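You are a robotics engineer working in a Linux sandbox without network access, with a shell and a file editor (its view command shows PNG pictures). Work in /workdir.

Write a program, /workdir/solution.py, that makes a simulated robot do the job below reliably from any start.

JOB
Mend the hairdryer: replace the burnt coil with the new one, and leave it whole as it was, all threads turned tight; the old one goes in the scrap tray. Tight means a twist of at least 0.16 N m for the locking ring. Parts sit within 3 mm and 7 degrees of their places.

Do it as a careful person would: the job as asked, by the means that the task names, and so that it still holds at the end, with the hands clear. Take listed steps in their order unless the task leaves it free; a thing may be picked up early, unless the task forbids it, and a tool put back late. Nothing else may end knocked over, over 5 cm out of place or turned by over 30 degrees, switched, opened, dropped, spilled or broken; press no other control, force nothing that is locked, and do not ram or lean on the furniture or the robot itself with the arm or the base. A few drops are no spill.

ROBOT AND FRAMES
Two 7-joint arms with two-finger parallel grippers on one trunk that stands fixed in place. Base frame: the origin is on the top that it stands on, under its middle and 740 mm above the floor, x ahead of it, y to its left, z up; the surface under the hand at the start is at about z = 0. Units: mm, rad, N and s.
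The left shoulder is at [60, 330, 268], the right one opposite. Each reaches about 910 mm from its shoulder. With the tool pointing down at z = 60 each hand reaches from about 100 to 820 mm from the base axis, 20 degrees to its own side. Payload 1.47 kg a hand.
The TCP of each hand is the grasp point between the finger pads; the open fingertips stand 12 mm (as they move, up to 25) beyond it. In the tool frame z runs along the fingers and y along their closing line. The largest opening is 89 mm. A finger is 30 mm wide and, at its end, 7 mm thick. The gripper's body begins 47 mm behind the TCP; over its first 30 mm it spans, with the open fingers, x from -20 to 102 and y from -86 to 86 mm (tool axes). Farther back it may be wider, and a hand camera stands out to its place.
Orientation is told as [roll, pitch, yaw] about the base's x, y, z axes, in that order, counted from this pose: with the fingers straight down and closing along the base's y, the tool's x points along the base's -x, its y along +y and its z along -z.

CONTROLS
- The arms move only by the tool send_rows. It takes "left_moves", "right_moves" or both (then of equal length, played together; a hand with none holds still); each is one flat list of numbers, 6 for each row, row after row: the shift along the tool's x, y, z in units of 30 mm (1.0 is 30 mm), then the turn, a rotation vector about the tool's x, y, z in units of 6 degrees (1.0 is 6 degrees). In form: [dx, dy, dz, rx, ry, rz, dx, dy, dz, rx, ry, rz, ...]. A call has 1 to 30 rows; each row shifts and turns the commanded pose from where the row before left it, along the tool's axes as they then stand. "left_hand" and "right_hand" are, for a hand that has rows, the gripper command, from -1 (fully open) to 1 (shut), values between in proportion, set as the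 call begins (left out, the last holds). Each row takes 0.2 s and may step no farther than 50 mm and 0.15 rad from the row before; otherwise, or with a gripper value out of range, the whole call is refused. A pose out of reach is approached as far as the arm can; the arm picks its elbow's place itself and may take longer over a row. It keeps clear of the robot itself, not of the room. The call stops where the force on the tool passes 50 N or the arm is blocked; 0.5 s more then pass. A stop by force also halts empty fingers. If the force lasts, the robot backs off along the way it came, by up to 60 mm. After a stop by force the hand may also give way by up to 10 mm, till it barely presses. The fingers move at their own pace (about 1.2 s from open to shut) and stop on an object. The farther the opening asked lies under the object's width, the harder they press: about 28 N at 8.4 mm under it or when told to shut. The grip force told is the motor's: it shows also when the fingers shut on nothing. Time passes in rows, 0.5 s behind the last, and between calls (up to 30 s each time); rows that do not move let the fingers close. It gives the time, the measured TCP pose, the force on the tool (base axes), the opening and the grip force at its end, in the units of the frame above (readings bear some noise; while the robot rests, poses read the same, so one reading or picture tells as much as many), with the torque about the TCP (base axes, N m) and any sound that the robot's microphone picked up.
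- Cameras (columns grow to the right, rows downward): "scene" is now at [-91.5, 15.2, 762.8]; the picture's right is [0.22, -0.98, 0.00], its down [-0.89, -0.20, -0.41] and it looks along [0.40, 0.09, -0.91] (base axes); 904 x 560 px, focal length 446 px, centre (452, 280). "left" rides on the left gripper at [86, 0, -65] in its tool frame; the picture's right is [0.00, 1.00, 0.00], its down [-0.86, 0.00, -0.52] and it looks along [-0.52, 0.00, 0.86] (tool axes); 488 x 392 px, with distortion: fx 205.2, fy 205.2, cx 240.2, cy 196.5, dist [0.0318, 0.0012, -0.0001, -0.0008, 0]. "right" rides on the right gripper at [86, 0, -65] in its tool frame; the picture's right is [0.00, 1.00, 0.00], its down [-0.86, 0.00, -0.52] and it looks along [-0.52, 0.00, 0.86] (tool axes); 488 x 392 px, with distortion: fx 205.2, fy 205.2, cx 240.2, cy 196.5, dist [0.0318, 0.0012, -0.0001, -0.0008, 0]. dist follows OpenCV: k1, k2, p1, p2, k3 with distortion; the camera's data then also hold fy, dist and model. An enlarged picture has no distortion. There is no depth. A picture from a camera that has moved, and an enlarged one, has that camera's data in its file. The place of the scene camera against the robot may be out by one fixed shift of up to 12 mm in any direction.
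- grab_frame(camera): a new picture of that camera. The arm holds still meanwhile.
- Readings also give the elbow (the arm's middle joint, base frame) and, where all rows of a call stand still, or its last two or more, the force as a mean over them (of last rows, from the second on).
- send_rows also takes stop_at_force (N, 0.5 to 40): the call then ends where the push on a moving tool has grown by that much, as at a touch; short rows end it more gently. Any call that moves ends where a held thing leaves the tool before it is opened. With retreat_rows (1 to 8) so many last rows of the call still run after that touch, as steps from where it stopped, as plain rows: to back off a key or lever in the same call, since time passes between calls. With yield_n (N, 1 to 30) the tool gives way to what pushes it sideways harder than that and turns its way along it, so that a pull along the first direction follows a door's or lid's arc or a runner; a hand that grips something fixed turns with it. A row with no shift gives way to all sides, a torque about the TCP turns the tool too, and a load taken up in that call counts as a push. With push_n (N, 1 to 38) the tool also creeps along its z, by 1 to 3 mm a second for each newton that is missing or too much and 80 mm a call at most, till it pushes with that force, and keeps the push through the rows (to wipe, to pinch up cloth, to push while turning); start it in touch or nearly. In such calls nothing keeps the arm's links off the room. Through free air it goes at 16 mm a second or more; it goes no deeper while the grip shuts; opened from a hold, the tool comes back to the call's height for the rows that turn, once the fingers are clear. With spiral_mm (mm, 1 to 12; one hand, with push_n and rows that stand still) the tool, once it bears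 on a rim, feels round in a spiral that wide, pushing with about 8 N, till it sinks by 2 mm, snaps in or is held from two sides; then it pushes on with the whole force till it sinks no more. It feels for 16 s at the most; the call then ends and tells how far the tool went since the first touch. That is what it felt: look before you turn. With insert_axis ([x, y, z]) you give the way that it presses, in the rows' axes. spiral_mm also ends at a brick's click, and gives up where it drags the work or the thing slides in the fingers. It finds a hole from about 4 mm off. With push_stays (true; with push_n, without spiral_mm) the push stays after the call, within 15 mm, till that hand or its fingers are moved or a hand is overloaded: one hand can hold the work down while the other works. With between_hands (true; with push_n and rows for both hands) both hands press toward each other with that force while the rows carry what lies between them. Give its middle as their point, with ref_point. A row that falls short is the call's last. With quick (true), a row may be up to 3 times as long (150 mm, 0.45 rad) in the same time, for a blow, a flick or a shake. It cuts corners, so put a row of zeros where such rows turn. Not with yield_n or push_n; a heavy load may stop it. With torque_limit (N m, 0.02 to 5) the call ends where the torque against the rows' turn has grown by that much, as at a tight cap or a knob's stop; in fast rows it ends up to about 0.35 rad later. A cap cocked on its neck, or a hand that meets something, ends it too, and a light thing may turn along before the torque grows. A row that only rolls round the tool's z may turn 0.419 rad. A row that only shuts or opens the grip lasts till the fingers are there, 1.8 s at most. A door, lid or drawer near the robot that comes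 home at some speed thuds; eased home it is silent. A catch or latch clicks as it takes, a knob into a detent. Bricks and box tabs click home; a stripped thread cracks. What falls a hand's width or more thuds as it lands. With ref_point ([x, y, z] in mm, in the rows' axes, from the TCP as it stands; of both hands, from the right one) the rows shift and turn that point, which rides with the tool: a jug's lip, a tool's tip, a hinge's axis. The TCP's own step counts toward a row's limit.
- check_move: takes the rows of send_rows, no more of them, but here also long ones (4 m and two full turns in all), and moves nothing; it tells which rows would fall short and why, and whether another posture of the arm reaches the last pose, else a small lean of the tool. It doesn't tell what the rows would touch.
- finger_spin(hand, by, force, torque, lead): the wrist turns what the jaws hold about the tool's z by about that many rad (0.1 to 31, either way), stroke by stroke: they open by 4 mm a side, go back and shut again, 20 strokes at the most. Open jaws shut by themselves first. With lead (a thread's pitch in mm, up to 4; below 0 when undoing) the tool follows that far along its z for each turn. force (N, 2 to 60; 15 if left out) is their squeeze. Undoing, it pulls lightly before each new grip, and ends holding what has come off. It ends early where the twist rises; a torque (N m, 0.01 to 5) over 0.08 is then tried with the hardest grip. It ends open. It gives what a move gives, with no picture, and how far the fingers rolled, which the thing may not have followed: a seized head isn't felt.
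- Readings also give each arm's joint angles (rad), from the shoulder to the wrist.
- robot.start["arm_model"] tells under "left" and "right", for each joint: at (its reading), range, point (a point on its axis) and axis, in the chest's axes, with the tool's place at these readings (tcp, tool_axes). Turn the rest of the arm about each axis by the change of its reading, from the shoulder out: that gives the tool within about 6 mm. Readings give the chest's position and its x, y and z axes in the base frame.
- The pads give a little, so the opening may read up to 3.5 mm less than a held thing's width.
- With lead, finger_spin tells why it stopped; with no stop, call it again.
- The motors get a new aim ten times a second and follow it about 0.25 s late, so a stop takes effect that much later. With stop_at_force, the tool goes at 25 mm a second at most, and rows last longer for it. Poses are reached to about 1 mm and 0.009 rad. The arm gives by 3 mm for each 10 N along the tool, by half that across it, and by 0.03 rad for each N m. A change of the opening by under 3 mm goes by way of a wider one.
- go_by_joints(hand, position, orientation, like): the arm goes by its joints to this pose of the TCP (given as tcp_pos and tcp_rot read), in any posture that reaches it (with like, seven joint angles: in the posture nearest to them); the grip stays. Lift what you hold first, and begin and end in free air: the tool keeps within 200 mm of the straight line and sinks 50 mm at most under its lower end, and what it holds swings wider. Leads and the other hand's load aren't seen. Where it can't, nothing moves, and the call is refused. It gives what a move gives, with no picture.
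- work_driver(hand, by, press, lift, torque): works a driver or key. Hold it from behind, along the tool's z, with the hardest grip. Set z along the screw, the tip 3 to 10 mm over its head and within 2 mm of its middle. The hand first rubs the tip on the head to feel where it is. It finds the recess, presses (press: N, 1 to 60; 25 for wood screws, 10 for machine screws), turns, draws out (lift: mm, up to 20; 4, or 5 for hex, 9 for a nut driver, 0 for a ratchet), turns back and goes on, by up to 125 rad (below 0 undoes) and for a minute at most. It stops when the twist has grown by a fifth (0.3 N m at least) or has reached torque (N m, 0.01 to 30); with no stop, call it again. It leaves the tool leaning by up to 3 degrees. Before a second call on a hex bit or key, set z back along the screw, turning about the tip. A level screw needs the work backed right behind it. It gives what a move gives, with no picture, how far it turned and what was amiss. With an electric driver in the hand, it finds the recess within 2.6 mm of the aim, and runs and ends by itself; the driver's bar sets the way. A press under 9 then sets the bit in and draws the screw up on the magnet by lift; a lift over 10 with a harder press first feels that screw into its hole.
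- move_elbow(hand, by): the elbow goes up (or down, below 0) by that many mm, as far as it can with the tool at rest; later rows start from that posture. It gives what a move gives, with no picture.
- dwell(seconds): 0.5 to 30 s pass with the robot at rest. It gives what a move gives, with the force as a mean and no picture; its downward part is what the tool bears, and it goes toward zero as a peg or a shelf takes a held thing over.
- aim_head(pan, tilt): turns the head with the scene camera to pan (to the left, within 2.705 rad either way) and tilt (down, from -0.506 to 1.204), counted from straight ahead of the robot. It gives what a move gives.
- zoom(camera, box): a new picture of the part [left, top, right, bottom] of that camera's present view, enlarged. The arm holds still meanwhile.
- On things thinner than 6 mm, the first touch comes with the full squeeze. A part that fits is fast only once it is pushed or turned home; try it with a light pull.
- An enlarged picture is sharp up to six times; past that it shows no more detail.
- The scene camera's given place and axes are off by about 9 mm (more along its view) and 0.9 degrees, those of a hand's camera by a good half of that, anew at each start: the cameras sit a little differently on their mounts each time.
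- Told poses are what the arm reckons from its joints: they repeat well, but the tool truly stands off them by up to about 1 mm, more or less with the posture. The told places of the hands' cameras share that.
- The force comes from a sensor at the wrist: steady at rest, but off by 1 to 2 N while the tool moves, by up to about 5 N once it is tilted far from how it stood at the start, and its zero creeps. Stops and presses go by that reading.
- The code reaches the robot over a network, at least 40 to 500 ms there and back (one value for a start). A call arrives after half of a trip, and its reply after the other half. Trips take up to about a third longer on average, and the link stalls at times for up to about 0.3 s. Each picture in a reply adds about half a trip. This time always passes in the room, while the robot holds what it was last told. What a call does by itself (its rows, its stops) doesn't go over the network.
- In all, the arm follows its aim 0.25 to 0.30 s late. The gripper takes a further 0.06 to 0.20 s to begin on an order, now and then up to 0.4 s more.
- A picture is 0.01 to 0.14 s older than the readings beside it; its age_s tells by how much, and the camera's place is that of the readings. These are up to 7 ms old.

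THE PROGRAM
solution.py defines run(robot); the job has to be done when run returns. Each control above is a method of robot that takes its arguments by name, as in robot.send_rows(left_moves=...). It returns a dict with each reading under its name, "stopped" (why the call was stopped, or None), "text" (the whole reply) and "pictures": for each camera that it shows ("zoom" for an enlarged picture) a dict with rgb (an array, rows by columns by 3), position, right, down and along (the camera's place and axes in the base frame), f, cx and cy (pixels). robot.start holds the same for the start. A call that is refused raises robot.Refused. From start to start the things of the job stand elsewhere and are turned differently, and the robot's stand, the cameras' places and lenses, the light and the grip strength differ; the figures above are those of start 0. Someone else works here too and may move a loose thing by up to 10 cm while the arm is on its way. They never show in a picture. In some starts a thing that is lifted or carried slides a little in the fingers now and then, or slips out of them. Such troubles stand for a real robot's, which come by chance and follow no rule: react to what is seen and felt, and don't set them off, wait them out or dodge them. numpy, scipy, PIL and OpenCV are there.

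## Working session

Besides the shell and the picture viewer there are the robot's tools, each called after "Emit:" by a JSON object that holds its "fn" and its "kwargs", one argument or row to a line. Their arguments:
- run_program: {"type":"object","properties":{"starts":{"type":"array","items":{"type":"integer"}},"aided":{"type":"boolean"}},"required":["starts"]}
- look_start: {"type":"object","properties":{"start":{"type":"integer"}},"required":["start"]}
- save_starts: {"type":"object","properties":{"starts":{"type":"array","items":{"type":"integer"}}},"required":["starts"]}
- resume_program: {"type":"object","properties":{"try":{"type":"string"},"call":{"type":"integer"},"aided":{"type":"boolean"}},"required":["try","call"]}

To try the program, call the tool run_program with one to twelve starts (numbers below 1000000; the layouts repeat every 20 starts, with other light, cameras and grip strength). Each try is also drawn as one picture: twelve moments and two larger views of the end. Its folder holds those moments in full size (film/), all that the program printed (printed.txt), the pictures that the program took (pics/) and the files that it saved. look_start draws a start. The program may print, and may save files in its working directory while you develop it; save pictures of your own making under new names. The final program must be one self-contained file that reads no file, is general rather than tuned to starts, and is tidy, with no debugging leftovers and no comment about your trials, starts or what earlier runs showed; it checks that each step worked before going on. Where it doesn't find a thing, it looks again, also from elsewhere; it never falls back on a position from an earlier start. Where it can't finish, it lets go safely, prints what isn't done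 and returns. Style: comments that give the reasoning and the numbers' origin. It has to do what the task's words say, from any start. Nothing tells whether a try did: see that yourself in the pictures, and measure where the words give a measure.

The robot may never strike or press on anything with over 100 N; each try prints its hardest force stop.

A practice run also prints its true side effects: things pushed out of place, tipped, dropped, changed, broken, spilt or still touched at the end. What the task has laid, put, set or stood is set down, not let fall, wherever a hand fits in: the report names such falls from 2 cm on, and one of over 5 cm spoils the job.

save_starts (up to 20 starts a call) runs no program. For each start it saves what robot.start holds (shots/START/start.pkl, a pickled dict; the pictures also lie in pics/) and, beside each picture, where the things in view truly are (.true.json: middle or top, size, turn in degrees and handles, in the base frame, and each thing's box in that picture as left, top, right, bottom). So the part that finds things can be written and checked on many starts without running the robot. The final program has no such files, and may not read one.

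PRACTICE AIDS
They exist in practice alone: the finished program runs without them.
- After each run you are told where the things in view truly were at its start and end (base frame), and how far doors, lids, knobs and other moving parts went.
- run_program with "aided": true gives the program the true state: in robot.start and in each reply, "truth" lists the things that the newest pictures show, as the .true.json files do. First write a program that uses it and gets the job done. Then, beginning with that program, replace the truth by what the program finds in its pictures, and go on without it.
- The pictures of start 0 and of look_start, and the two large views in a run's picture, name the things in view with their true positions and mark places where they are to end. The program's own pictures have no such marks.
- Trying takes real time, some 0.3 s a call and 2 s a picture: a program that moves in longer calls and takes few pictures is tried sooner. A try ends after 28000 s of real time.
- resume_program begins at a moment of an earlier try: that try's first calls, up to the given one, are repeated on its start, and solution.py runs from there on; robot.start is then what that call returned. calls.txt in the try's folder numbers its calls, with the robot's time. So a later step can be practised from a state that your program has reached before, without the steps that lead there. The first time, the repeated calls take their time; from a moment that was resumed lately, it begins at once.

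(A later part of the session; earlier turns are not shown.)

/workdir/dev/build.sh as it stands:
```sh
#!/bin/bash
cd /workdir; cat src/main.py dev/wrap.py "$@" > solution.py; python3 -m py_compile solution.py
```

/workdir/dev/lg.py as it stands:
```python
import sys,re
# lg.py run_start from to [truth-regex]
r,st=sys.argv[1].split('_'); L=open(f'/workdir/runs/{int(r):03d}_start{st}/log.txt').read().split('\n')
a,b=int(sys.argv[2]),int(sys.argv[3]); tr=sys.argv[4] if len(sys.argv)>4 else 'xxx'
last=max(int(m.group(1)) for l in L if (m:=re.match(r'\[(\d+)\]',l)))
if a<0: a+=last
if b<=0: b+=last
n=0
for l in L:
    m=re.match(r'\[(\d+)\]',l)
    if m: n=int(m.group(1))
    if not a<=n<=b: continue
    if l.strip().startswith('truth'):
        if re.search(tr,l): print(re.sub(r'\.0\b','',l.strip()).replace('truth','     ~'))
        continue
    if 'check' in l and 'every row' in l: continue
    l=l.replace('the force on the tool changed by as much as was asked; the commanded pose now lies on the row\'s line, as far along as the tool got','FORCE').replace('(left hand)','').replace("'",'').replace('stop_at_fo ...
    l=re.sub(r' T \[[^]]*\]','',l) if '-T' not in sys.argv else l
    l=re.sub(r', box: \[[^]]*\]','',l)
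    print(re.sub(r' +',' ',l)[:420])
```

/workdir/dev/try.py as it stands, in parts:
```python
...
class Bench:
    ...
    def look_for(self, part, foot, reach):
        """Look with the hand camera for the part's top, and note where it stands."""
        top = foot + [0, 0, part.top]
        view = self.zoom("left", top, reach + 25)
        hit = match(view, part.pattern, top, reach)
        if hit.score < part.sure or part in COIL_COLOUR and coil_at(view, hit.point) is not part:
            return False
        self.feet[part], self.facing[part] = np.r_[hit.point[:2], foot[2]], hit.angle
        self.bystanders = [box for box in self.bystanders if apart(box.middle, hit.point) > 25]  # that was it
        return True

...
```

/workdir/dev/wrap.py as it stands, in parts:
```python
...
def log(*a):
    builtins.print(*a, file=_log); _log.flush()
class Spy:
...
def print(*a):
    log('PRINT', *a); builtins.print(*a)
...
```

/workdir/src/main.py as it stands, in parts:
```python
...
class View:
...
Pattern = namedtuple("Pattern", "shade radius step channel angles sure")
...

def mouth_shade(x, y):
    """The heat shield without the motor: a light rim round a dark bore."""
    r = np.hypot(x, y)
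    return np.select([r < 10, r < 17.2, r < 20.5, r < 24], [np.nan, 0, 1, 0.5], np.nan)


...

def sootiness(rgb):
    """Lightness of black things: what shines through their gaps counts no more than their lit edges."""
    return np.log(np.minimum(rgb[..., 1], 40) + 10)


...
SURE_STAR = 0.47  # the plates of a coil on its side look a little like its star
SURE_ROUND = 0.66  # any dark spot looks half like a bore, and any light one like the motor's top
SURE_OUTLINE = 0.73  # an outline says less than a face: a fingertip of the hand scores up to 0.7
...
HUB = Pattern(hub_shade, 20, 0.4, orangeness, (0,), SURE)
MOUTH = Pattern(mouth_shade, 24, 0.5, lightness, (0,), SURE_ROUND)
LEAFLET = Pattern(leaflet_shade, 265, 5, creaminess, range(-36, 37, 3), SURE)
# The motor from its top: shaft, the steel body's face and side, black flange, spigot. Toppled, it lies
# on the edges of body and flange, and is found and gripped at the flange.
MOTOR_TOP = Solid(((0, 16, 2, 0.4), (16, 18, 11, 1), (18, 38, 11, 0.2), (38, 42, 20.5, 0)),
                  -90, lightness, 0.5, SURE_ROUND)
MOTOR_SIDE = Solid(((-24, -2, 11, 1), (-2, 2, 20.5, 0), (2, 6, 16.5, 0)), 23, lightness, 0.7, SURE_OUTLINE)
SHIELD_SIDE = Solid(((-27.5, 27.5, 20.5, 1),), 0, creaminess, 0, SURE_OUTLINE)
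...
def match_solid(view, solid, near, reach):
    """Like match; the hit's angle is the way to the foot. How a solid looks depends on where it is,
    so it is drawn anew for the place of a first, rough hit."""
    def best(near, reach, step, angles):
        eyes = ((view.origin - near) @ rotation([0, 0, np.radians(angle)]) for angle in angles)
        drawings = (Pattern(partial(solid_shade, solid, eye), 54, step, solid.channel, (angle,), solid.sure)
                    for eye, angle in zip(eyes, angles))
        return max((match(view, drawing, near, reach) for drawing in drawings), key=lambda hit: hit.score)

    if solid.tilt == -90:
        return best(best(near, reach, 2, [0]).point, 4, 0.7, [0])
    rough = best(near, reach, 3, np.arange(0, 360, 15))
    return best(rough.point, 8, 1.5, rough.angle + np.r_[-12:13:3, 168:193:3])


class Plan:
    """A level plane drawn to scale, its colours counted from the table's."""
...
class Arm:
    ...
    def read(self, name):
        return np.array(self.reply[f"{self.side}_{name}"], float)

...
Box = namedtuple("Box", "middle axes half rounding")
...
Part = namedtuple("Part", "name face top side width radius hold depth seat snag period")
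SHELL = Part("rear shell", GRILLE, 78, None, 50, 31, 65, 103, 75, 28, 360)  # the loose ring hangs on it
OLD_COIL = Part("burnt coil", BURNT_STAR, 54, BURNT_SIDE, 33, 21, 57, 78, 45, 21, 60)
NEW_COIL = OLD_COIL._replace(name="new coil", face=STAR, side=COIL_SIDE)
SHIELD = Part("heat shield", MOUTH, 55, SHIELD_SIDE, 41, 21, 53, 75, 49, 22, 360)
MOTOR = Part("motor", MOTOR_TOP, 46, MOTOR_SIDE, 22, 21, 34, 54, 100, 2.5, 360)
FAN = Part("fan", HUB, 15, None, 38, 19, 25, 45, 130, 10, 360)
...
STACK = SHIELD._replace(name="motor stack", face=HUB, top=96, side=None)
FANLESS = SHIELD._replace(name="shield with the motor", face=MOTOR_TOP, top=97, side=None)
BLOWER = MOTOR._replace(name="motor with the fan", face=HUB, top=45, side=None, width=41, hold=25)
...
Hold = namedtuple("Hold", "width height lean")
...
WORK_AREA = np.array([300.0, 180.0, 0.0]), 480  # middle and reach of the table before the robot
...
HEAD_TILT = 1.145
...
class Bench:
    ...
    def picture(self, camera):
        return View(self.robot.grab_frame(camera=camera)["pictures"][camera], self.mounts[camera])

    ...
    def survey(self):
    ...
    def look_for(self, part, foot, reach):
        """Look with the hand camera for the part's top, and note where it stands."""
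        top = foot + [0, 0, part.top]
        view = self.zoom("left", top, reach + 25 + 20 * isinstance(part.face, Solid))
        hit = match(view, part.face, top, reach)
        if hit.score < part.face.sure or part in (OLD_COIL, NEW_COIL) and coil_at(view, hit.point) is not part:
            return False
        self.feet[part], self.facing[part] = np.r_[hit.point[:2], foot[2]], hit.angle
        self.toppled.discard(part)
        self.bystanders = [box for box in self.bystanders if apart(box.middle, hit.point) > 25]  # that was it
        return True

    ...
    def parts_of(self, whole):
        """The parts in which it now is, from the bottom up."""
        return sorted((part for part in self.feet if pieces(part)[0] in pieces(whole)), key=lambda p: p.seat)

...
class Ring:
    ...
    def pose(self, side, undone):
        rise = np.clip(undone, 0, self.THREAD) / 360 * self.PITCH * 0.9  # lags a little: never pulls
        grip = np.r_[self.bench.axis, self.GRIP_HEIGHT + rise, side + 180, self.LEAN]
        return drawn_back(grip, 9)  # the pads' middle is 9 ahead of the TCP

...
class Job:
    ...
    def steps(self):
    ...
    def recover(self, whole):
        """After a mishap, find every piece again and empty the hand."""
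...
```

View /workdir/pics/m.png

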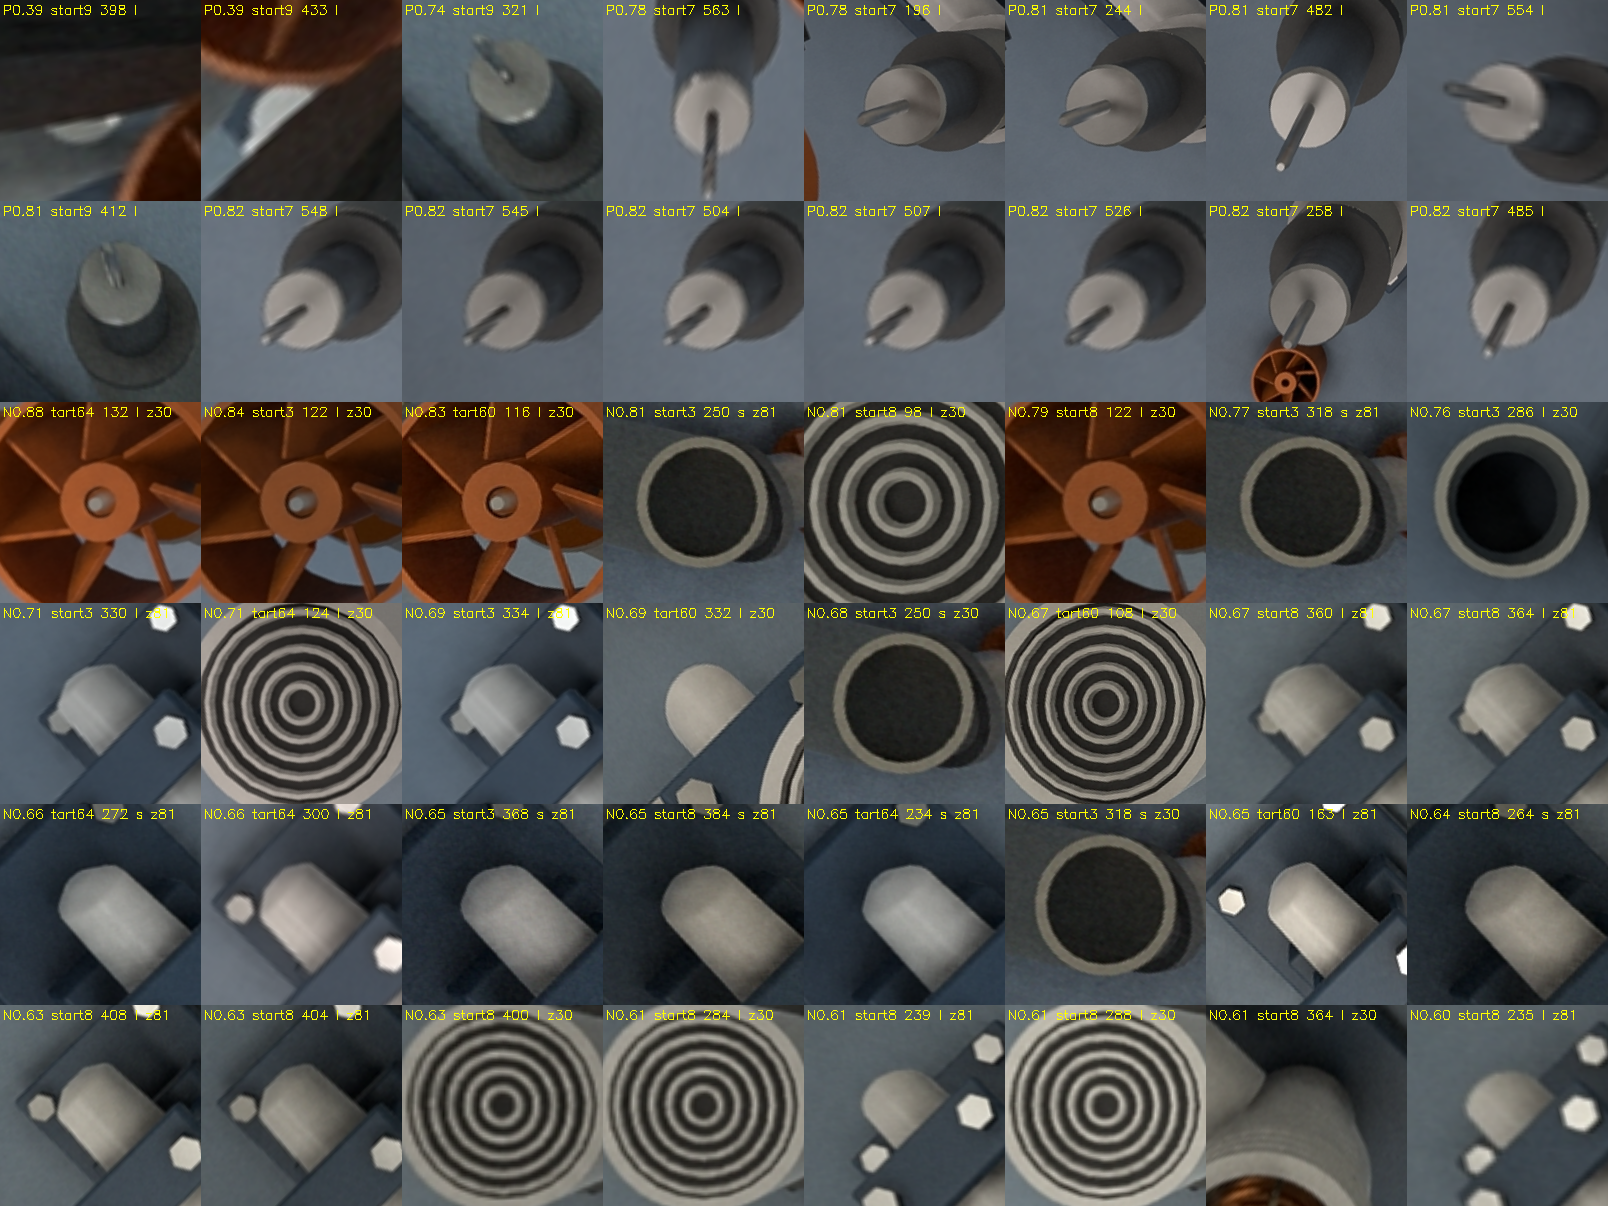

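```bash
cd /workdir && cat > /tmp/ed.py <<'EOF'
exec(open('dev/ed.py').read())
rep('''def mouth_shade(x, y):''','''def disc_shade(x, y):
    """The motor without the fan: a steel face, 24 mm across, lighter than what is round it."""
    r = np.hypot(x, y)
    return np.select([r < 8.5, r < 11.5, r < 12.3, r < 15], [np.nan, 1, np.nan, 0], np.nan)


def mouth_shade(x, y):''')
rep('''def sootiness(rgb):''','''def steeliness(rgb):
    """Lightness against the surroundings, clipped so that a faint edge counts as much as a glaring one."""
    light = np.log(rgb[..., :2].min(axis=-1) + 20)
    return np.clip(light - cv2.GaussianBlur(light, (0, 0), 7), -0.15, 0.15)


def sootiness(rgb):''')
rep('''SURE_ROUND = 0.66  # any dark spot looks half like a bore, and any light one like the motor's top''','''SURE_ROUND = 0.66  # any dark spot looks half like a bore''')
rep('''MOUTH = Pattern(mouth_shade''','''DISC = Pattern(disc_shade, 15, 0.4, steeliness, (0,), SURE_OUTLINE)
MOUTH = Pattern(mouth_shade''')
cut('''# The motor from its top: shaft''','''MOTOR_SIDE =''','''# Steel body, black flange, spigot: the motor lies on the edges of the first two, and is found at the flange.
''')
rep('((-24, -2, 11, 1), (-2, 2, 20.5, 0)','((-24, -2, 12, 1), (-2, 2, 20.5, 0)')
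rep('''    if solid.tilt == -90:
        return best(best(near, reach, 2, [0]).point, 4, 0.7, [0])
''','')
rep('Part("motor", MOTOR_TOP, 46, MOTOR_SIDE, 22,','Part("motor", DISC, 30, MOTOR_SIDE, 24,')
rep('face=MOTOR_TOP, top=97','face=DISC, top=81')
rep('''reach + 25 + 20 * isinstance(part.face, Solid))''','''reach + 25)''')
save()
EOF
python3 /tmp/ed.py; grep -n "MOTOR_TOP\|isinstance" src/main.py; bash dev/build.sh; grep -n "drop\|fell\|side effect" -i runs/039_start64/printed.txt | head; python3 dev/lg.py 39_64 205 235 | cut -c1-260
```

```text
231:    if isinstance(pattern, Solid):
[205] fit/take n=1 t=295.8 [288.5 299.9 133.7] [ 0.1 0.1 142.3] F [-0.4, -0.1, 0.1] gap 65.3 0.1 
[206] fit/take n=17 {saf: 5} t=299.9 [288.6 299.6 52.7] [ 0.1 0.2 142.3] F [-0.4, -0.2, 0.6] gap 65.3 0.0 
[207] fit/take/set_gap n=1 {g: 0.33} t=301.3 [288.5 299.6 53. ] [ 0.1 0.2 141.8] F [-0.3, -0.6, 0.6] gap 40.8 22.4 
[208] fit/take n=3 {saf: 12} t=302.5 [288.7 299.7 63.9] [ -0.2 -0.2 141.9] F [-0.5, 0.0, -0.6] gap 40.8 22.6 
[209] fit/take n=3 {saf: 12} t=303.6 [288.4 299.1 75.1] [ -0.2 -0.2 141.8] F [-0.3, -0.2, -0.6] gap 40.8 22.6 
[211] put/approach/go n=14 t=307.1 [348.6 172.9 177.2] [ 0. 0.4 142.3] F [0.1, -0.2, -0.3] gap 36.5 23.1 
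PRINT Once more: the motor stack slipped from the fingers.
[212] recover n=25 {saf: 4} t=312.3 [350.2 172.5 113.2] [ 0. 0.1 142. ] F [-0.2, -0.3, 0.7] gap 36.5 23.4 STOP stopped in row 24 : FORCE 
[213] recover/feel_for_hole n=2 {push_n: 4, spiral_mm: 2} t=329.5 [349.6 170.5 113.5] [ -0.2 0.3 141.2] F [0.5, 0.3, 3.1] gap 36.5 23.6 the left tool went since the first touch: [-0.8, -1.6, -0.1]
[214] recover/lower_and_open n=30 {saf: 4} t=330.5 [349.8 170.5 113.5] [ 0. 0.2 141.8] F [-0.3, -0.2, 1.3] gap 36.5 23.3 STOP stopped in row 2 : FORCE 
[215] recover/lower_and_open/set_gap n=1 {g: -0.36} t=331.7 [349.8 170.5 113.4] [ 0. 0.2 142.3] F [-0.2, -0.5, 0.2] gap 60.5 0.0 
[216] recover/lower_and_open n=5 t=333.2 [349.4 170.4 183.2] [ 0. 0.3 142.3] F [-0.1, -0.1, 0.0] gap 60.5 0.1 
[217] recover/set_gap n=1 {g: -0.46} t=334.2 [349.5 170.2 183.1] [ 0.4 0. 142.3] F [-0.2, 0.0, 0.0] gap 65.3 0.1 
[219] square_up/approach/go n=7 t=336.2 [349.2 173. 190.8] [ 0.1 0. 106.9] F [-0.1, -0.4, 0.2] gap 65.3 0.0 
[221] recover/square_up n=30 {saf: 5} t=342.9 [349.3 172.7 100.9] [ 0.1 -0.1 106.4] F [-0.2, 0.0, 0.3] gap 65.3 0.1 
[222] recover/square_up n=2 {saf: 5} t=343.8 [349. 173.1 95.2] [ 0.1 0. 106.5] F [-0.1, -0.1, 0.4] gap 65.3 0.0 
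[224] find/hover/go n=5 t=345.4 [349.6 173.2 190.6] [ 0.3 0.1 111.5] F [-0.2, -0.2, 0.3] gap 65.3 0.0 
[225] zoom find/look_for/zoom {left}
 match fan_shade 0.05 [357.88 166.95 145. ] 0
[227] find/hover/go n=3 t=346.7 [349.6 172.9 236. ] [ -0.1 0.1 111.5] F [-0.2, -0.2, 0.0] gap 65.3 0.1 
[228] zoom find/look_for/zoom {left}
 match fan_shade 0.32 [350.81 173.96 96. ] 0
[230] head_looks/travel/go n=20 t=351.5 [370.2 399.9 350.4] [ -0.1 0. -135.2] F [-0.3, -0.3, 0.1] gap 65.3 0.1 
[231] find/places/head_looks n=0 {pan: 0.22, tilt: 1.15} t=352.5 [370.3 399.8 350.3] [ -0.1 0. -135. ] F [-0.2, -0.3, 0.1] gap 65.3 0.0 
[232] grab_frame places/head_looks/picture {scene}
[233] zoom places/scan_for/zoom {scene}
 match fan_shade 0.27 [196.98 86.4 96. ] 0
[234] zoom places/scan_for/zoom {scene}
 match fan_shade 0.61 [366.81 170.54 96. ] 0
[235] zoom places/scan_for/zoom {scene}
 match fan_shade 0.20 [600.27 71.29 96. ] 0
```

```bash
cd /workdir && cat runs/039_start64/printed.txt | tail -20; sed -n 205,214p runs/039_start64/calls.txt | cut -c1-200
```

```text
Once more: the rear shell caught on its way up.
Once more: the motor stack slipped from the fingers.
Stopped: the motor stack is not to be seen anywhere.
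Not done: put back heat shield, motor and fan; put on the rear shell; tighten the locking ring.
205 295.8 s send_rows
206 299.9 s send_rows
207 301.3 s send_rows
208 302.5 s send_rows
209 303.6 s send_rows
210 303.7 s check_move
211 307.1 s send_rows
212 312.3 s send_rows
213 329.5 s send_rows
214 330.5 s send_rows
```

Emit:
{"fn": "run_program", "kwargs": {
  "starts": [64],
  "aided": true
}}

```text
start 64: the program ran to its end; ended at 472 s after 290 calls; force stops 0; side effects: none; picture: runs/041_start64/film.png
truly, at the start (base frame, mm): coil middle [247.0, 193.0, 27.0], turned 3.0 degrees; rear shell middle [350.0, 173.0, 114.0], turned -135.0 degrees; locking ring middle [350.0, 173.0, 74.0], turned -135.0 degrees; scrap top [153.0, -96.0, 4.0], turned -144.0 degrees; leaflet middle [529.0, 16.0, 133.0], turned -150.0 degrees; jam pot middle [385.0, 477.0, 18.0], turned -149.0 degrees; scrap tray middle [153.0, -96.0, 15.0], turned -144.0 degrees
truly, at the end (base frame, mm): heat shield middle [350.0, 172.0, 77.0], turned -135.0 degrees; fan motor middle [350.0, 172.0, 123.0], turned -135.0 degrees; fan wheel middle [350.0, 172.0, 138.0], turned -135.0 degrees; rear shell middle [350.0, 173.0, 114.0], turned -135.0 degrees; locking ring middle [350.0, 173.0, 74.0], turned -127.0 degrees; burnt coil middle [154.0, -100.0, 31.0], turned -135.0 degrees; scrap top [153.0, -96.0, 4.0], turned -144.0 degrees; jam pot middle [385.0, 477.0, 18.0], turned -149.0 degrees
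The locking ring took a twist of 0.46 N m.
The hairdryer is mended, and the burnt coil is in the scrap tray.
```

```bash
cd /workdir && cat > dev/t9.py <<'EOF'


# ---- test: keep what the survey found
import pickle
def run(robot):
    job = Job(Spy(robot)); b = job.bench; b.survey()
    pickle.dump(dict(mounts=b.mounts, axis=b.axis, handle=b.handle, leaflet=[tuple(x) for x in b.leaflet], bystanders=[tuple(x) for x in b.bystanders], tray=b.tray), open('state.pkl', 'wb'))
EOF
bash dev/build.sh dev/t9.py; grep -n "put/approach/go\|put n=\|old_facing" runs/039_start64/log.txt | cut -c1-200
```

```text
134:[119] put/approach/go n=14  t=196.9 [417.6 271.6 105.3] [ -0.1   0.2 151.6] F [0.0, -0.2, -0.2] T [0.02, 0.0, 0.0] gap 48.5 21.8  
138:[123] set_aside/put n=4  t=203.2 [417.  272.9 124. ] [  0.1   0.1 151.5] F [-0.2, -0.3, -0.1] T [0.04, -0.04, 0.0] gap 73.7 0.2  
161:[143] put/approach/go n=15  t=224.2 [288.2 299.1  77.9] [  0.2   0.  151.6] F [-0.3, -0.1, -0.9] T [0.01, -0.03, 0.01] gap 40.1 23.0  
165:[147] set_aside/put n=6  t=230.0 [288.6 298.7 142. ] [ -0.3  -0.1 151.6] F [-0.1, -0.3, -0.2] T [0.03, -0.02, -0.01] gap 65.3 0.1  
186:[165] put/approach/go n=30  t=255.0 [152.2 -98.2  99.2] [ -0.1  -0.1 151.4] F [0.0, -0.3, -0.2] T [0.04, 0.0, -0.01] gap 31.9 21.0  
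187:[166] put/approach/go n=1  t=255.8 [152.1 -98.2  84.5] [ -0.1  -0.1 151.4] F [-0.6, -0.1, -0.6] T [0.01, -0.09, -0.01] gap 31.9 21.3  
191:[170] scrap/put n=3  t=261.1 [151.8 -98.1 104.5] [  0.    0.  151.7] F [-0.6, -0.4, 0.2] T [0.04, -0.1, 0.0] gap 57.1 0.0  
216:[191] put/approach/go n=14  t=281.7 [349.7 173.3 155.5] [  -0.1    0.2 -176.4] F [-0.5, -0.3, -0.5] T [0.05, -0.08, 0.01] gap 32.4 22.1  
220:[195] fit/put n=3  t=288.8 [349.8 173.4 144.7] [   0.1    0.1 -176.4] F [-0.5, -0.5, 0.1] T [0.08, -0.07, 0.01] gap 57.1 0.2  
239:[211] put/approach/go n=14  t=307.1 [348.6 172.9 177.2] [  0.    0.4 142.3] F [0.1, -0.2, -0.3] T [0.03, 0.02, 0.0] gap 36.5 23.1  
```

Emit:
{"fn": "run_program", "kwargs": {
  "starts": [64],
  "aided": true
}}

```text
start 64: the program ran to its end; ended at 30 s after 24 calls; force stops 0; side effects: none; picture: runs/042_start64/film.png
truly, at the start (base frame, mm): coil middle [247.0, 193.0, 27.0], turned 3.0 degrees; rear shell middle [350.0, 173.0, 114.0], turned -135.0 degrees; locking ring middle [350.0, 173.0, 74.0], turned -135.0 degrees; scrap top [153.0, -96.0, 4.0], turned -144.0 degrees; leaflet middle [529.0, 16.0, 133.0], turned -150.0 degrees; jam pot middle [385.0, 477.0, 18.0], turned -149.0 degrees; scrap tray middle [153.0, -96.0, 15.0], turned -144.0 degrees
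truly, at the end (base frame, mm): coil middle [247.0, 193.0, 27.0], turned 3.0 degrees; rear shell middle [350.0, 173.0, 114.0], turned -135.0 degrees; locking ring middle [350.0, 173.0, 74.0], turned -135.0 degrees; scrap top [153.0, -96.0, 4.0], turned -144.0 degrees; jam pot middle [385.0, 477.0, 18.0], turned -149.0 degrees
```

```bash
cd /workdir && python3 - <<'EOF'
import pickle,base64
b=base64.b64encode(open('runs/042_start64/state.pkl','rb').read()).decode()
open('dev/t10.py','w').write('''

# ---- test: go on from the natural slip of the stack
import pickle, base64
STATE = pickle.loads(base64.b64decode("%s"))
def run(robot):
    try:
        spy = Spy(robot); spy.start = dict(robot.start, pictures=robot.grab_frame(camera='left')['pictures'])
        job = Job(spy); b = job.bench
        b.__dict__.update(STATE); b.leaflet = [Box(*x) for x in b.leaflet]; b.bystanders = [Box(*x) for x in b.bystanders]
        b.feet = {SHELL: np.r_[417, 272.9, 0], STACK: np.r_[288.5, 299.6, 0], NEW_COIL: np.r_[b.axis, 45], OLD_COIL: np.r_[154, -100, 4]}
        b.held, b.hold, job.taken_yaw, job.arm.gap_asked = STACK, Hold(41, 53, 0), job.arm.pose[3], 30
        job.ring.undone = 1080
        spy.aim_head(pan=0.22, tilt=HEAD_TILT); b.head_view = b.picture('scene'); b.table = Plan(b.head_view, *WORK_AREA)
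        job.recover(STACK)
        log('TEST   found', [(p.name, b.feet[p].round().tolist(), p in b.toppled) for p in b.parts_of(STACK)])
        for name, step in job.steps()[6:]: step()
    except Exception:
        log(traceback.format_exc()); builtins.print(traceback.format_exc()[-300:])
'''%b)
EOF
bash dev/build.sh dev/t10.py
```

```text
(no output)
```

Emit:
{"fn": "resume_program", "kwargs": {
  "try": "039_start64",
  "call": 211,
  "aided": true
}}

```text
start 64: the program ran to its end; ended at 805 s after 578 calls; force stops 0; side effects: none; picture: runs/043_start64/film.png
truly, at the start (base frame, mm): coil middle [247.0, 193.0, 27.0], turned 3.0 degrees; rear shell middle [350.0, 173.0, 114.0], turned -135.0 degrees; locking ring middle [350.0, 173.0, 74.0], turned -135.0 degrees; scrap top [153.0, -96.0, 4.0], turned -144.0 degrees; leaflet middle [529.0, 16.0, 133.0], turned -150.0 degrees; jam pot middle [385.0, 477.0, 18.0], turned -149.0 degrees; scrap tray middle [153.0, -96.0, 15.0], turned -144.0 degrees
truly, at the end (base frame, mm): coil middle [350.0, 172.0, 72.0], turned 42.0 degrees; heat shield middle [350.0, 172.0, 77.0], turned 108.0 degrees; fan motor middle [351.0, 171.0, 123.0], turned 66.0 degrees; fan wheel middle [351.0, 171.0, 138.0], turned -117.0 degrees; rear shell middle [455.0, 326.0, 28.0], turned 169.0 degrees; locking ring middle [443.0, 301.0, 30.0], turned 151.0 degrees; burnt coil middle [153.0, -100.0, 31.0], turned -132.0 degrees; scrap top [153.0, -96.0, 4.0], turned -144.0 degrees; leaflet middle [529.0, 16.0, 133.0], turned -150.0 degrees; jam pot middle [385.0, 477.0, 18.0], turned -149.0 degrees
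Once more: the jaws did not get hold of the heat shield.
Once more: the motor does not stand as it was put.
Once more: the rear shell slipped from the fingers.
le)
    ~~~~~~~~~~~~^^^^^^^
  File "solution.py", line 1306, in recover
    part = bench.find(starting(missing), seat + likely)
  File "solution.py", line 740, in find
    raise Trouble(f"the {parts[-1].name} is not to be seen anywhere")
<run_path>.Trouble: the rear shell is not to be seen anywhere
```

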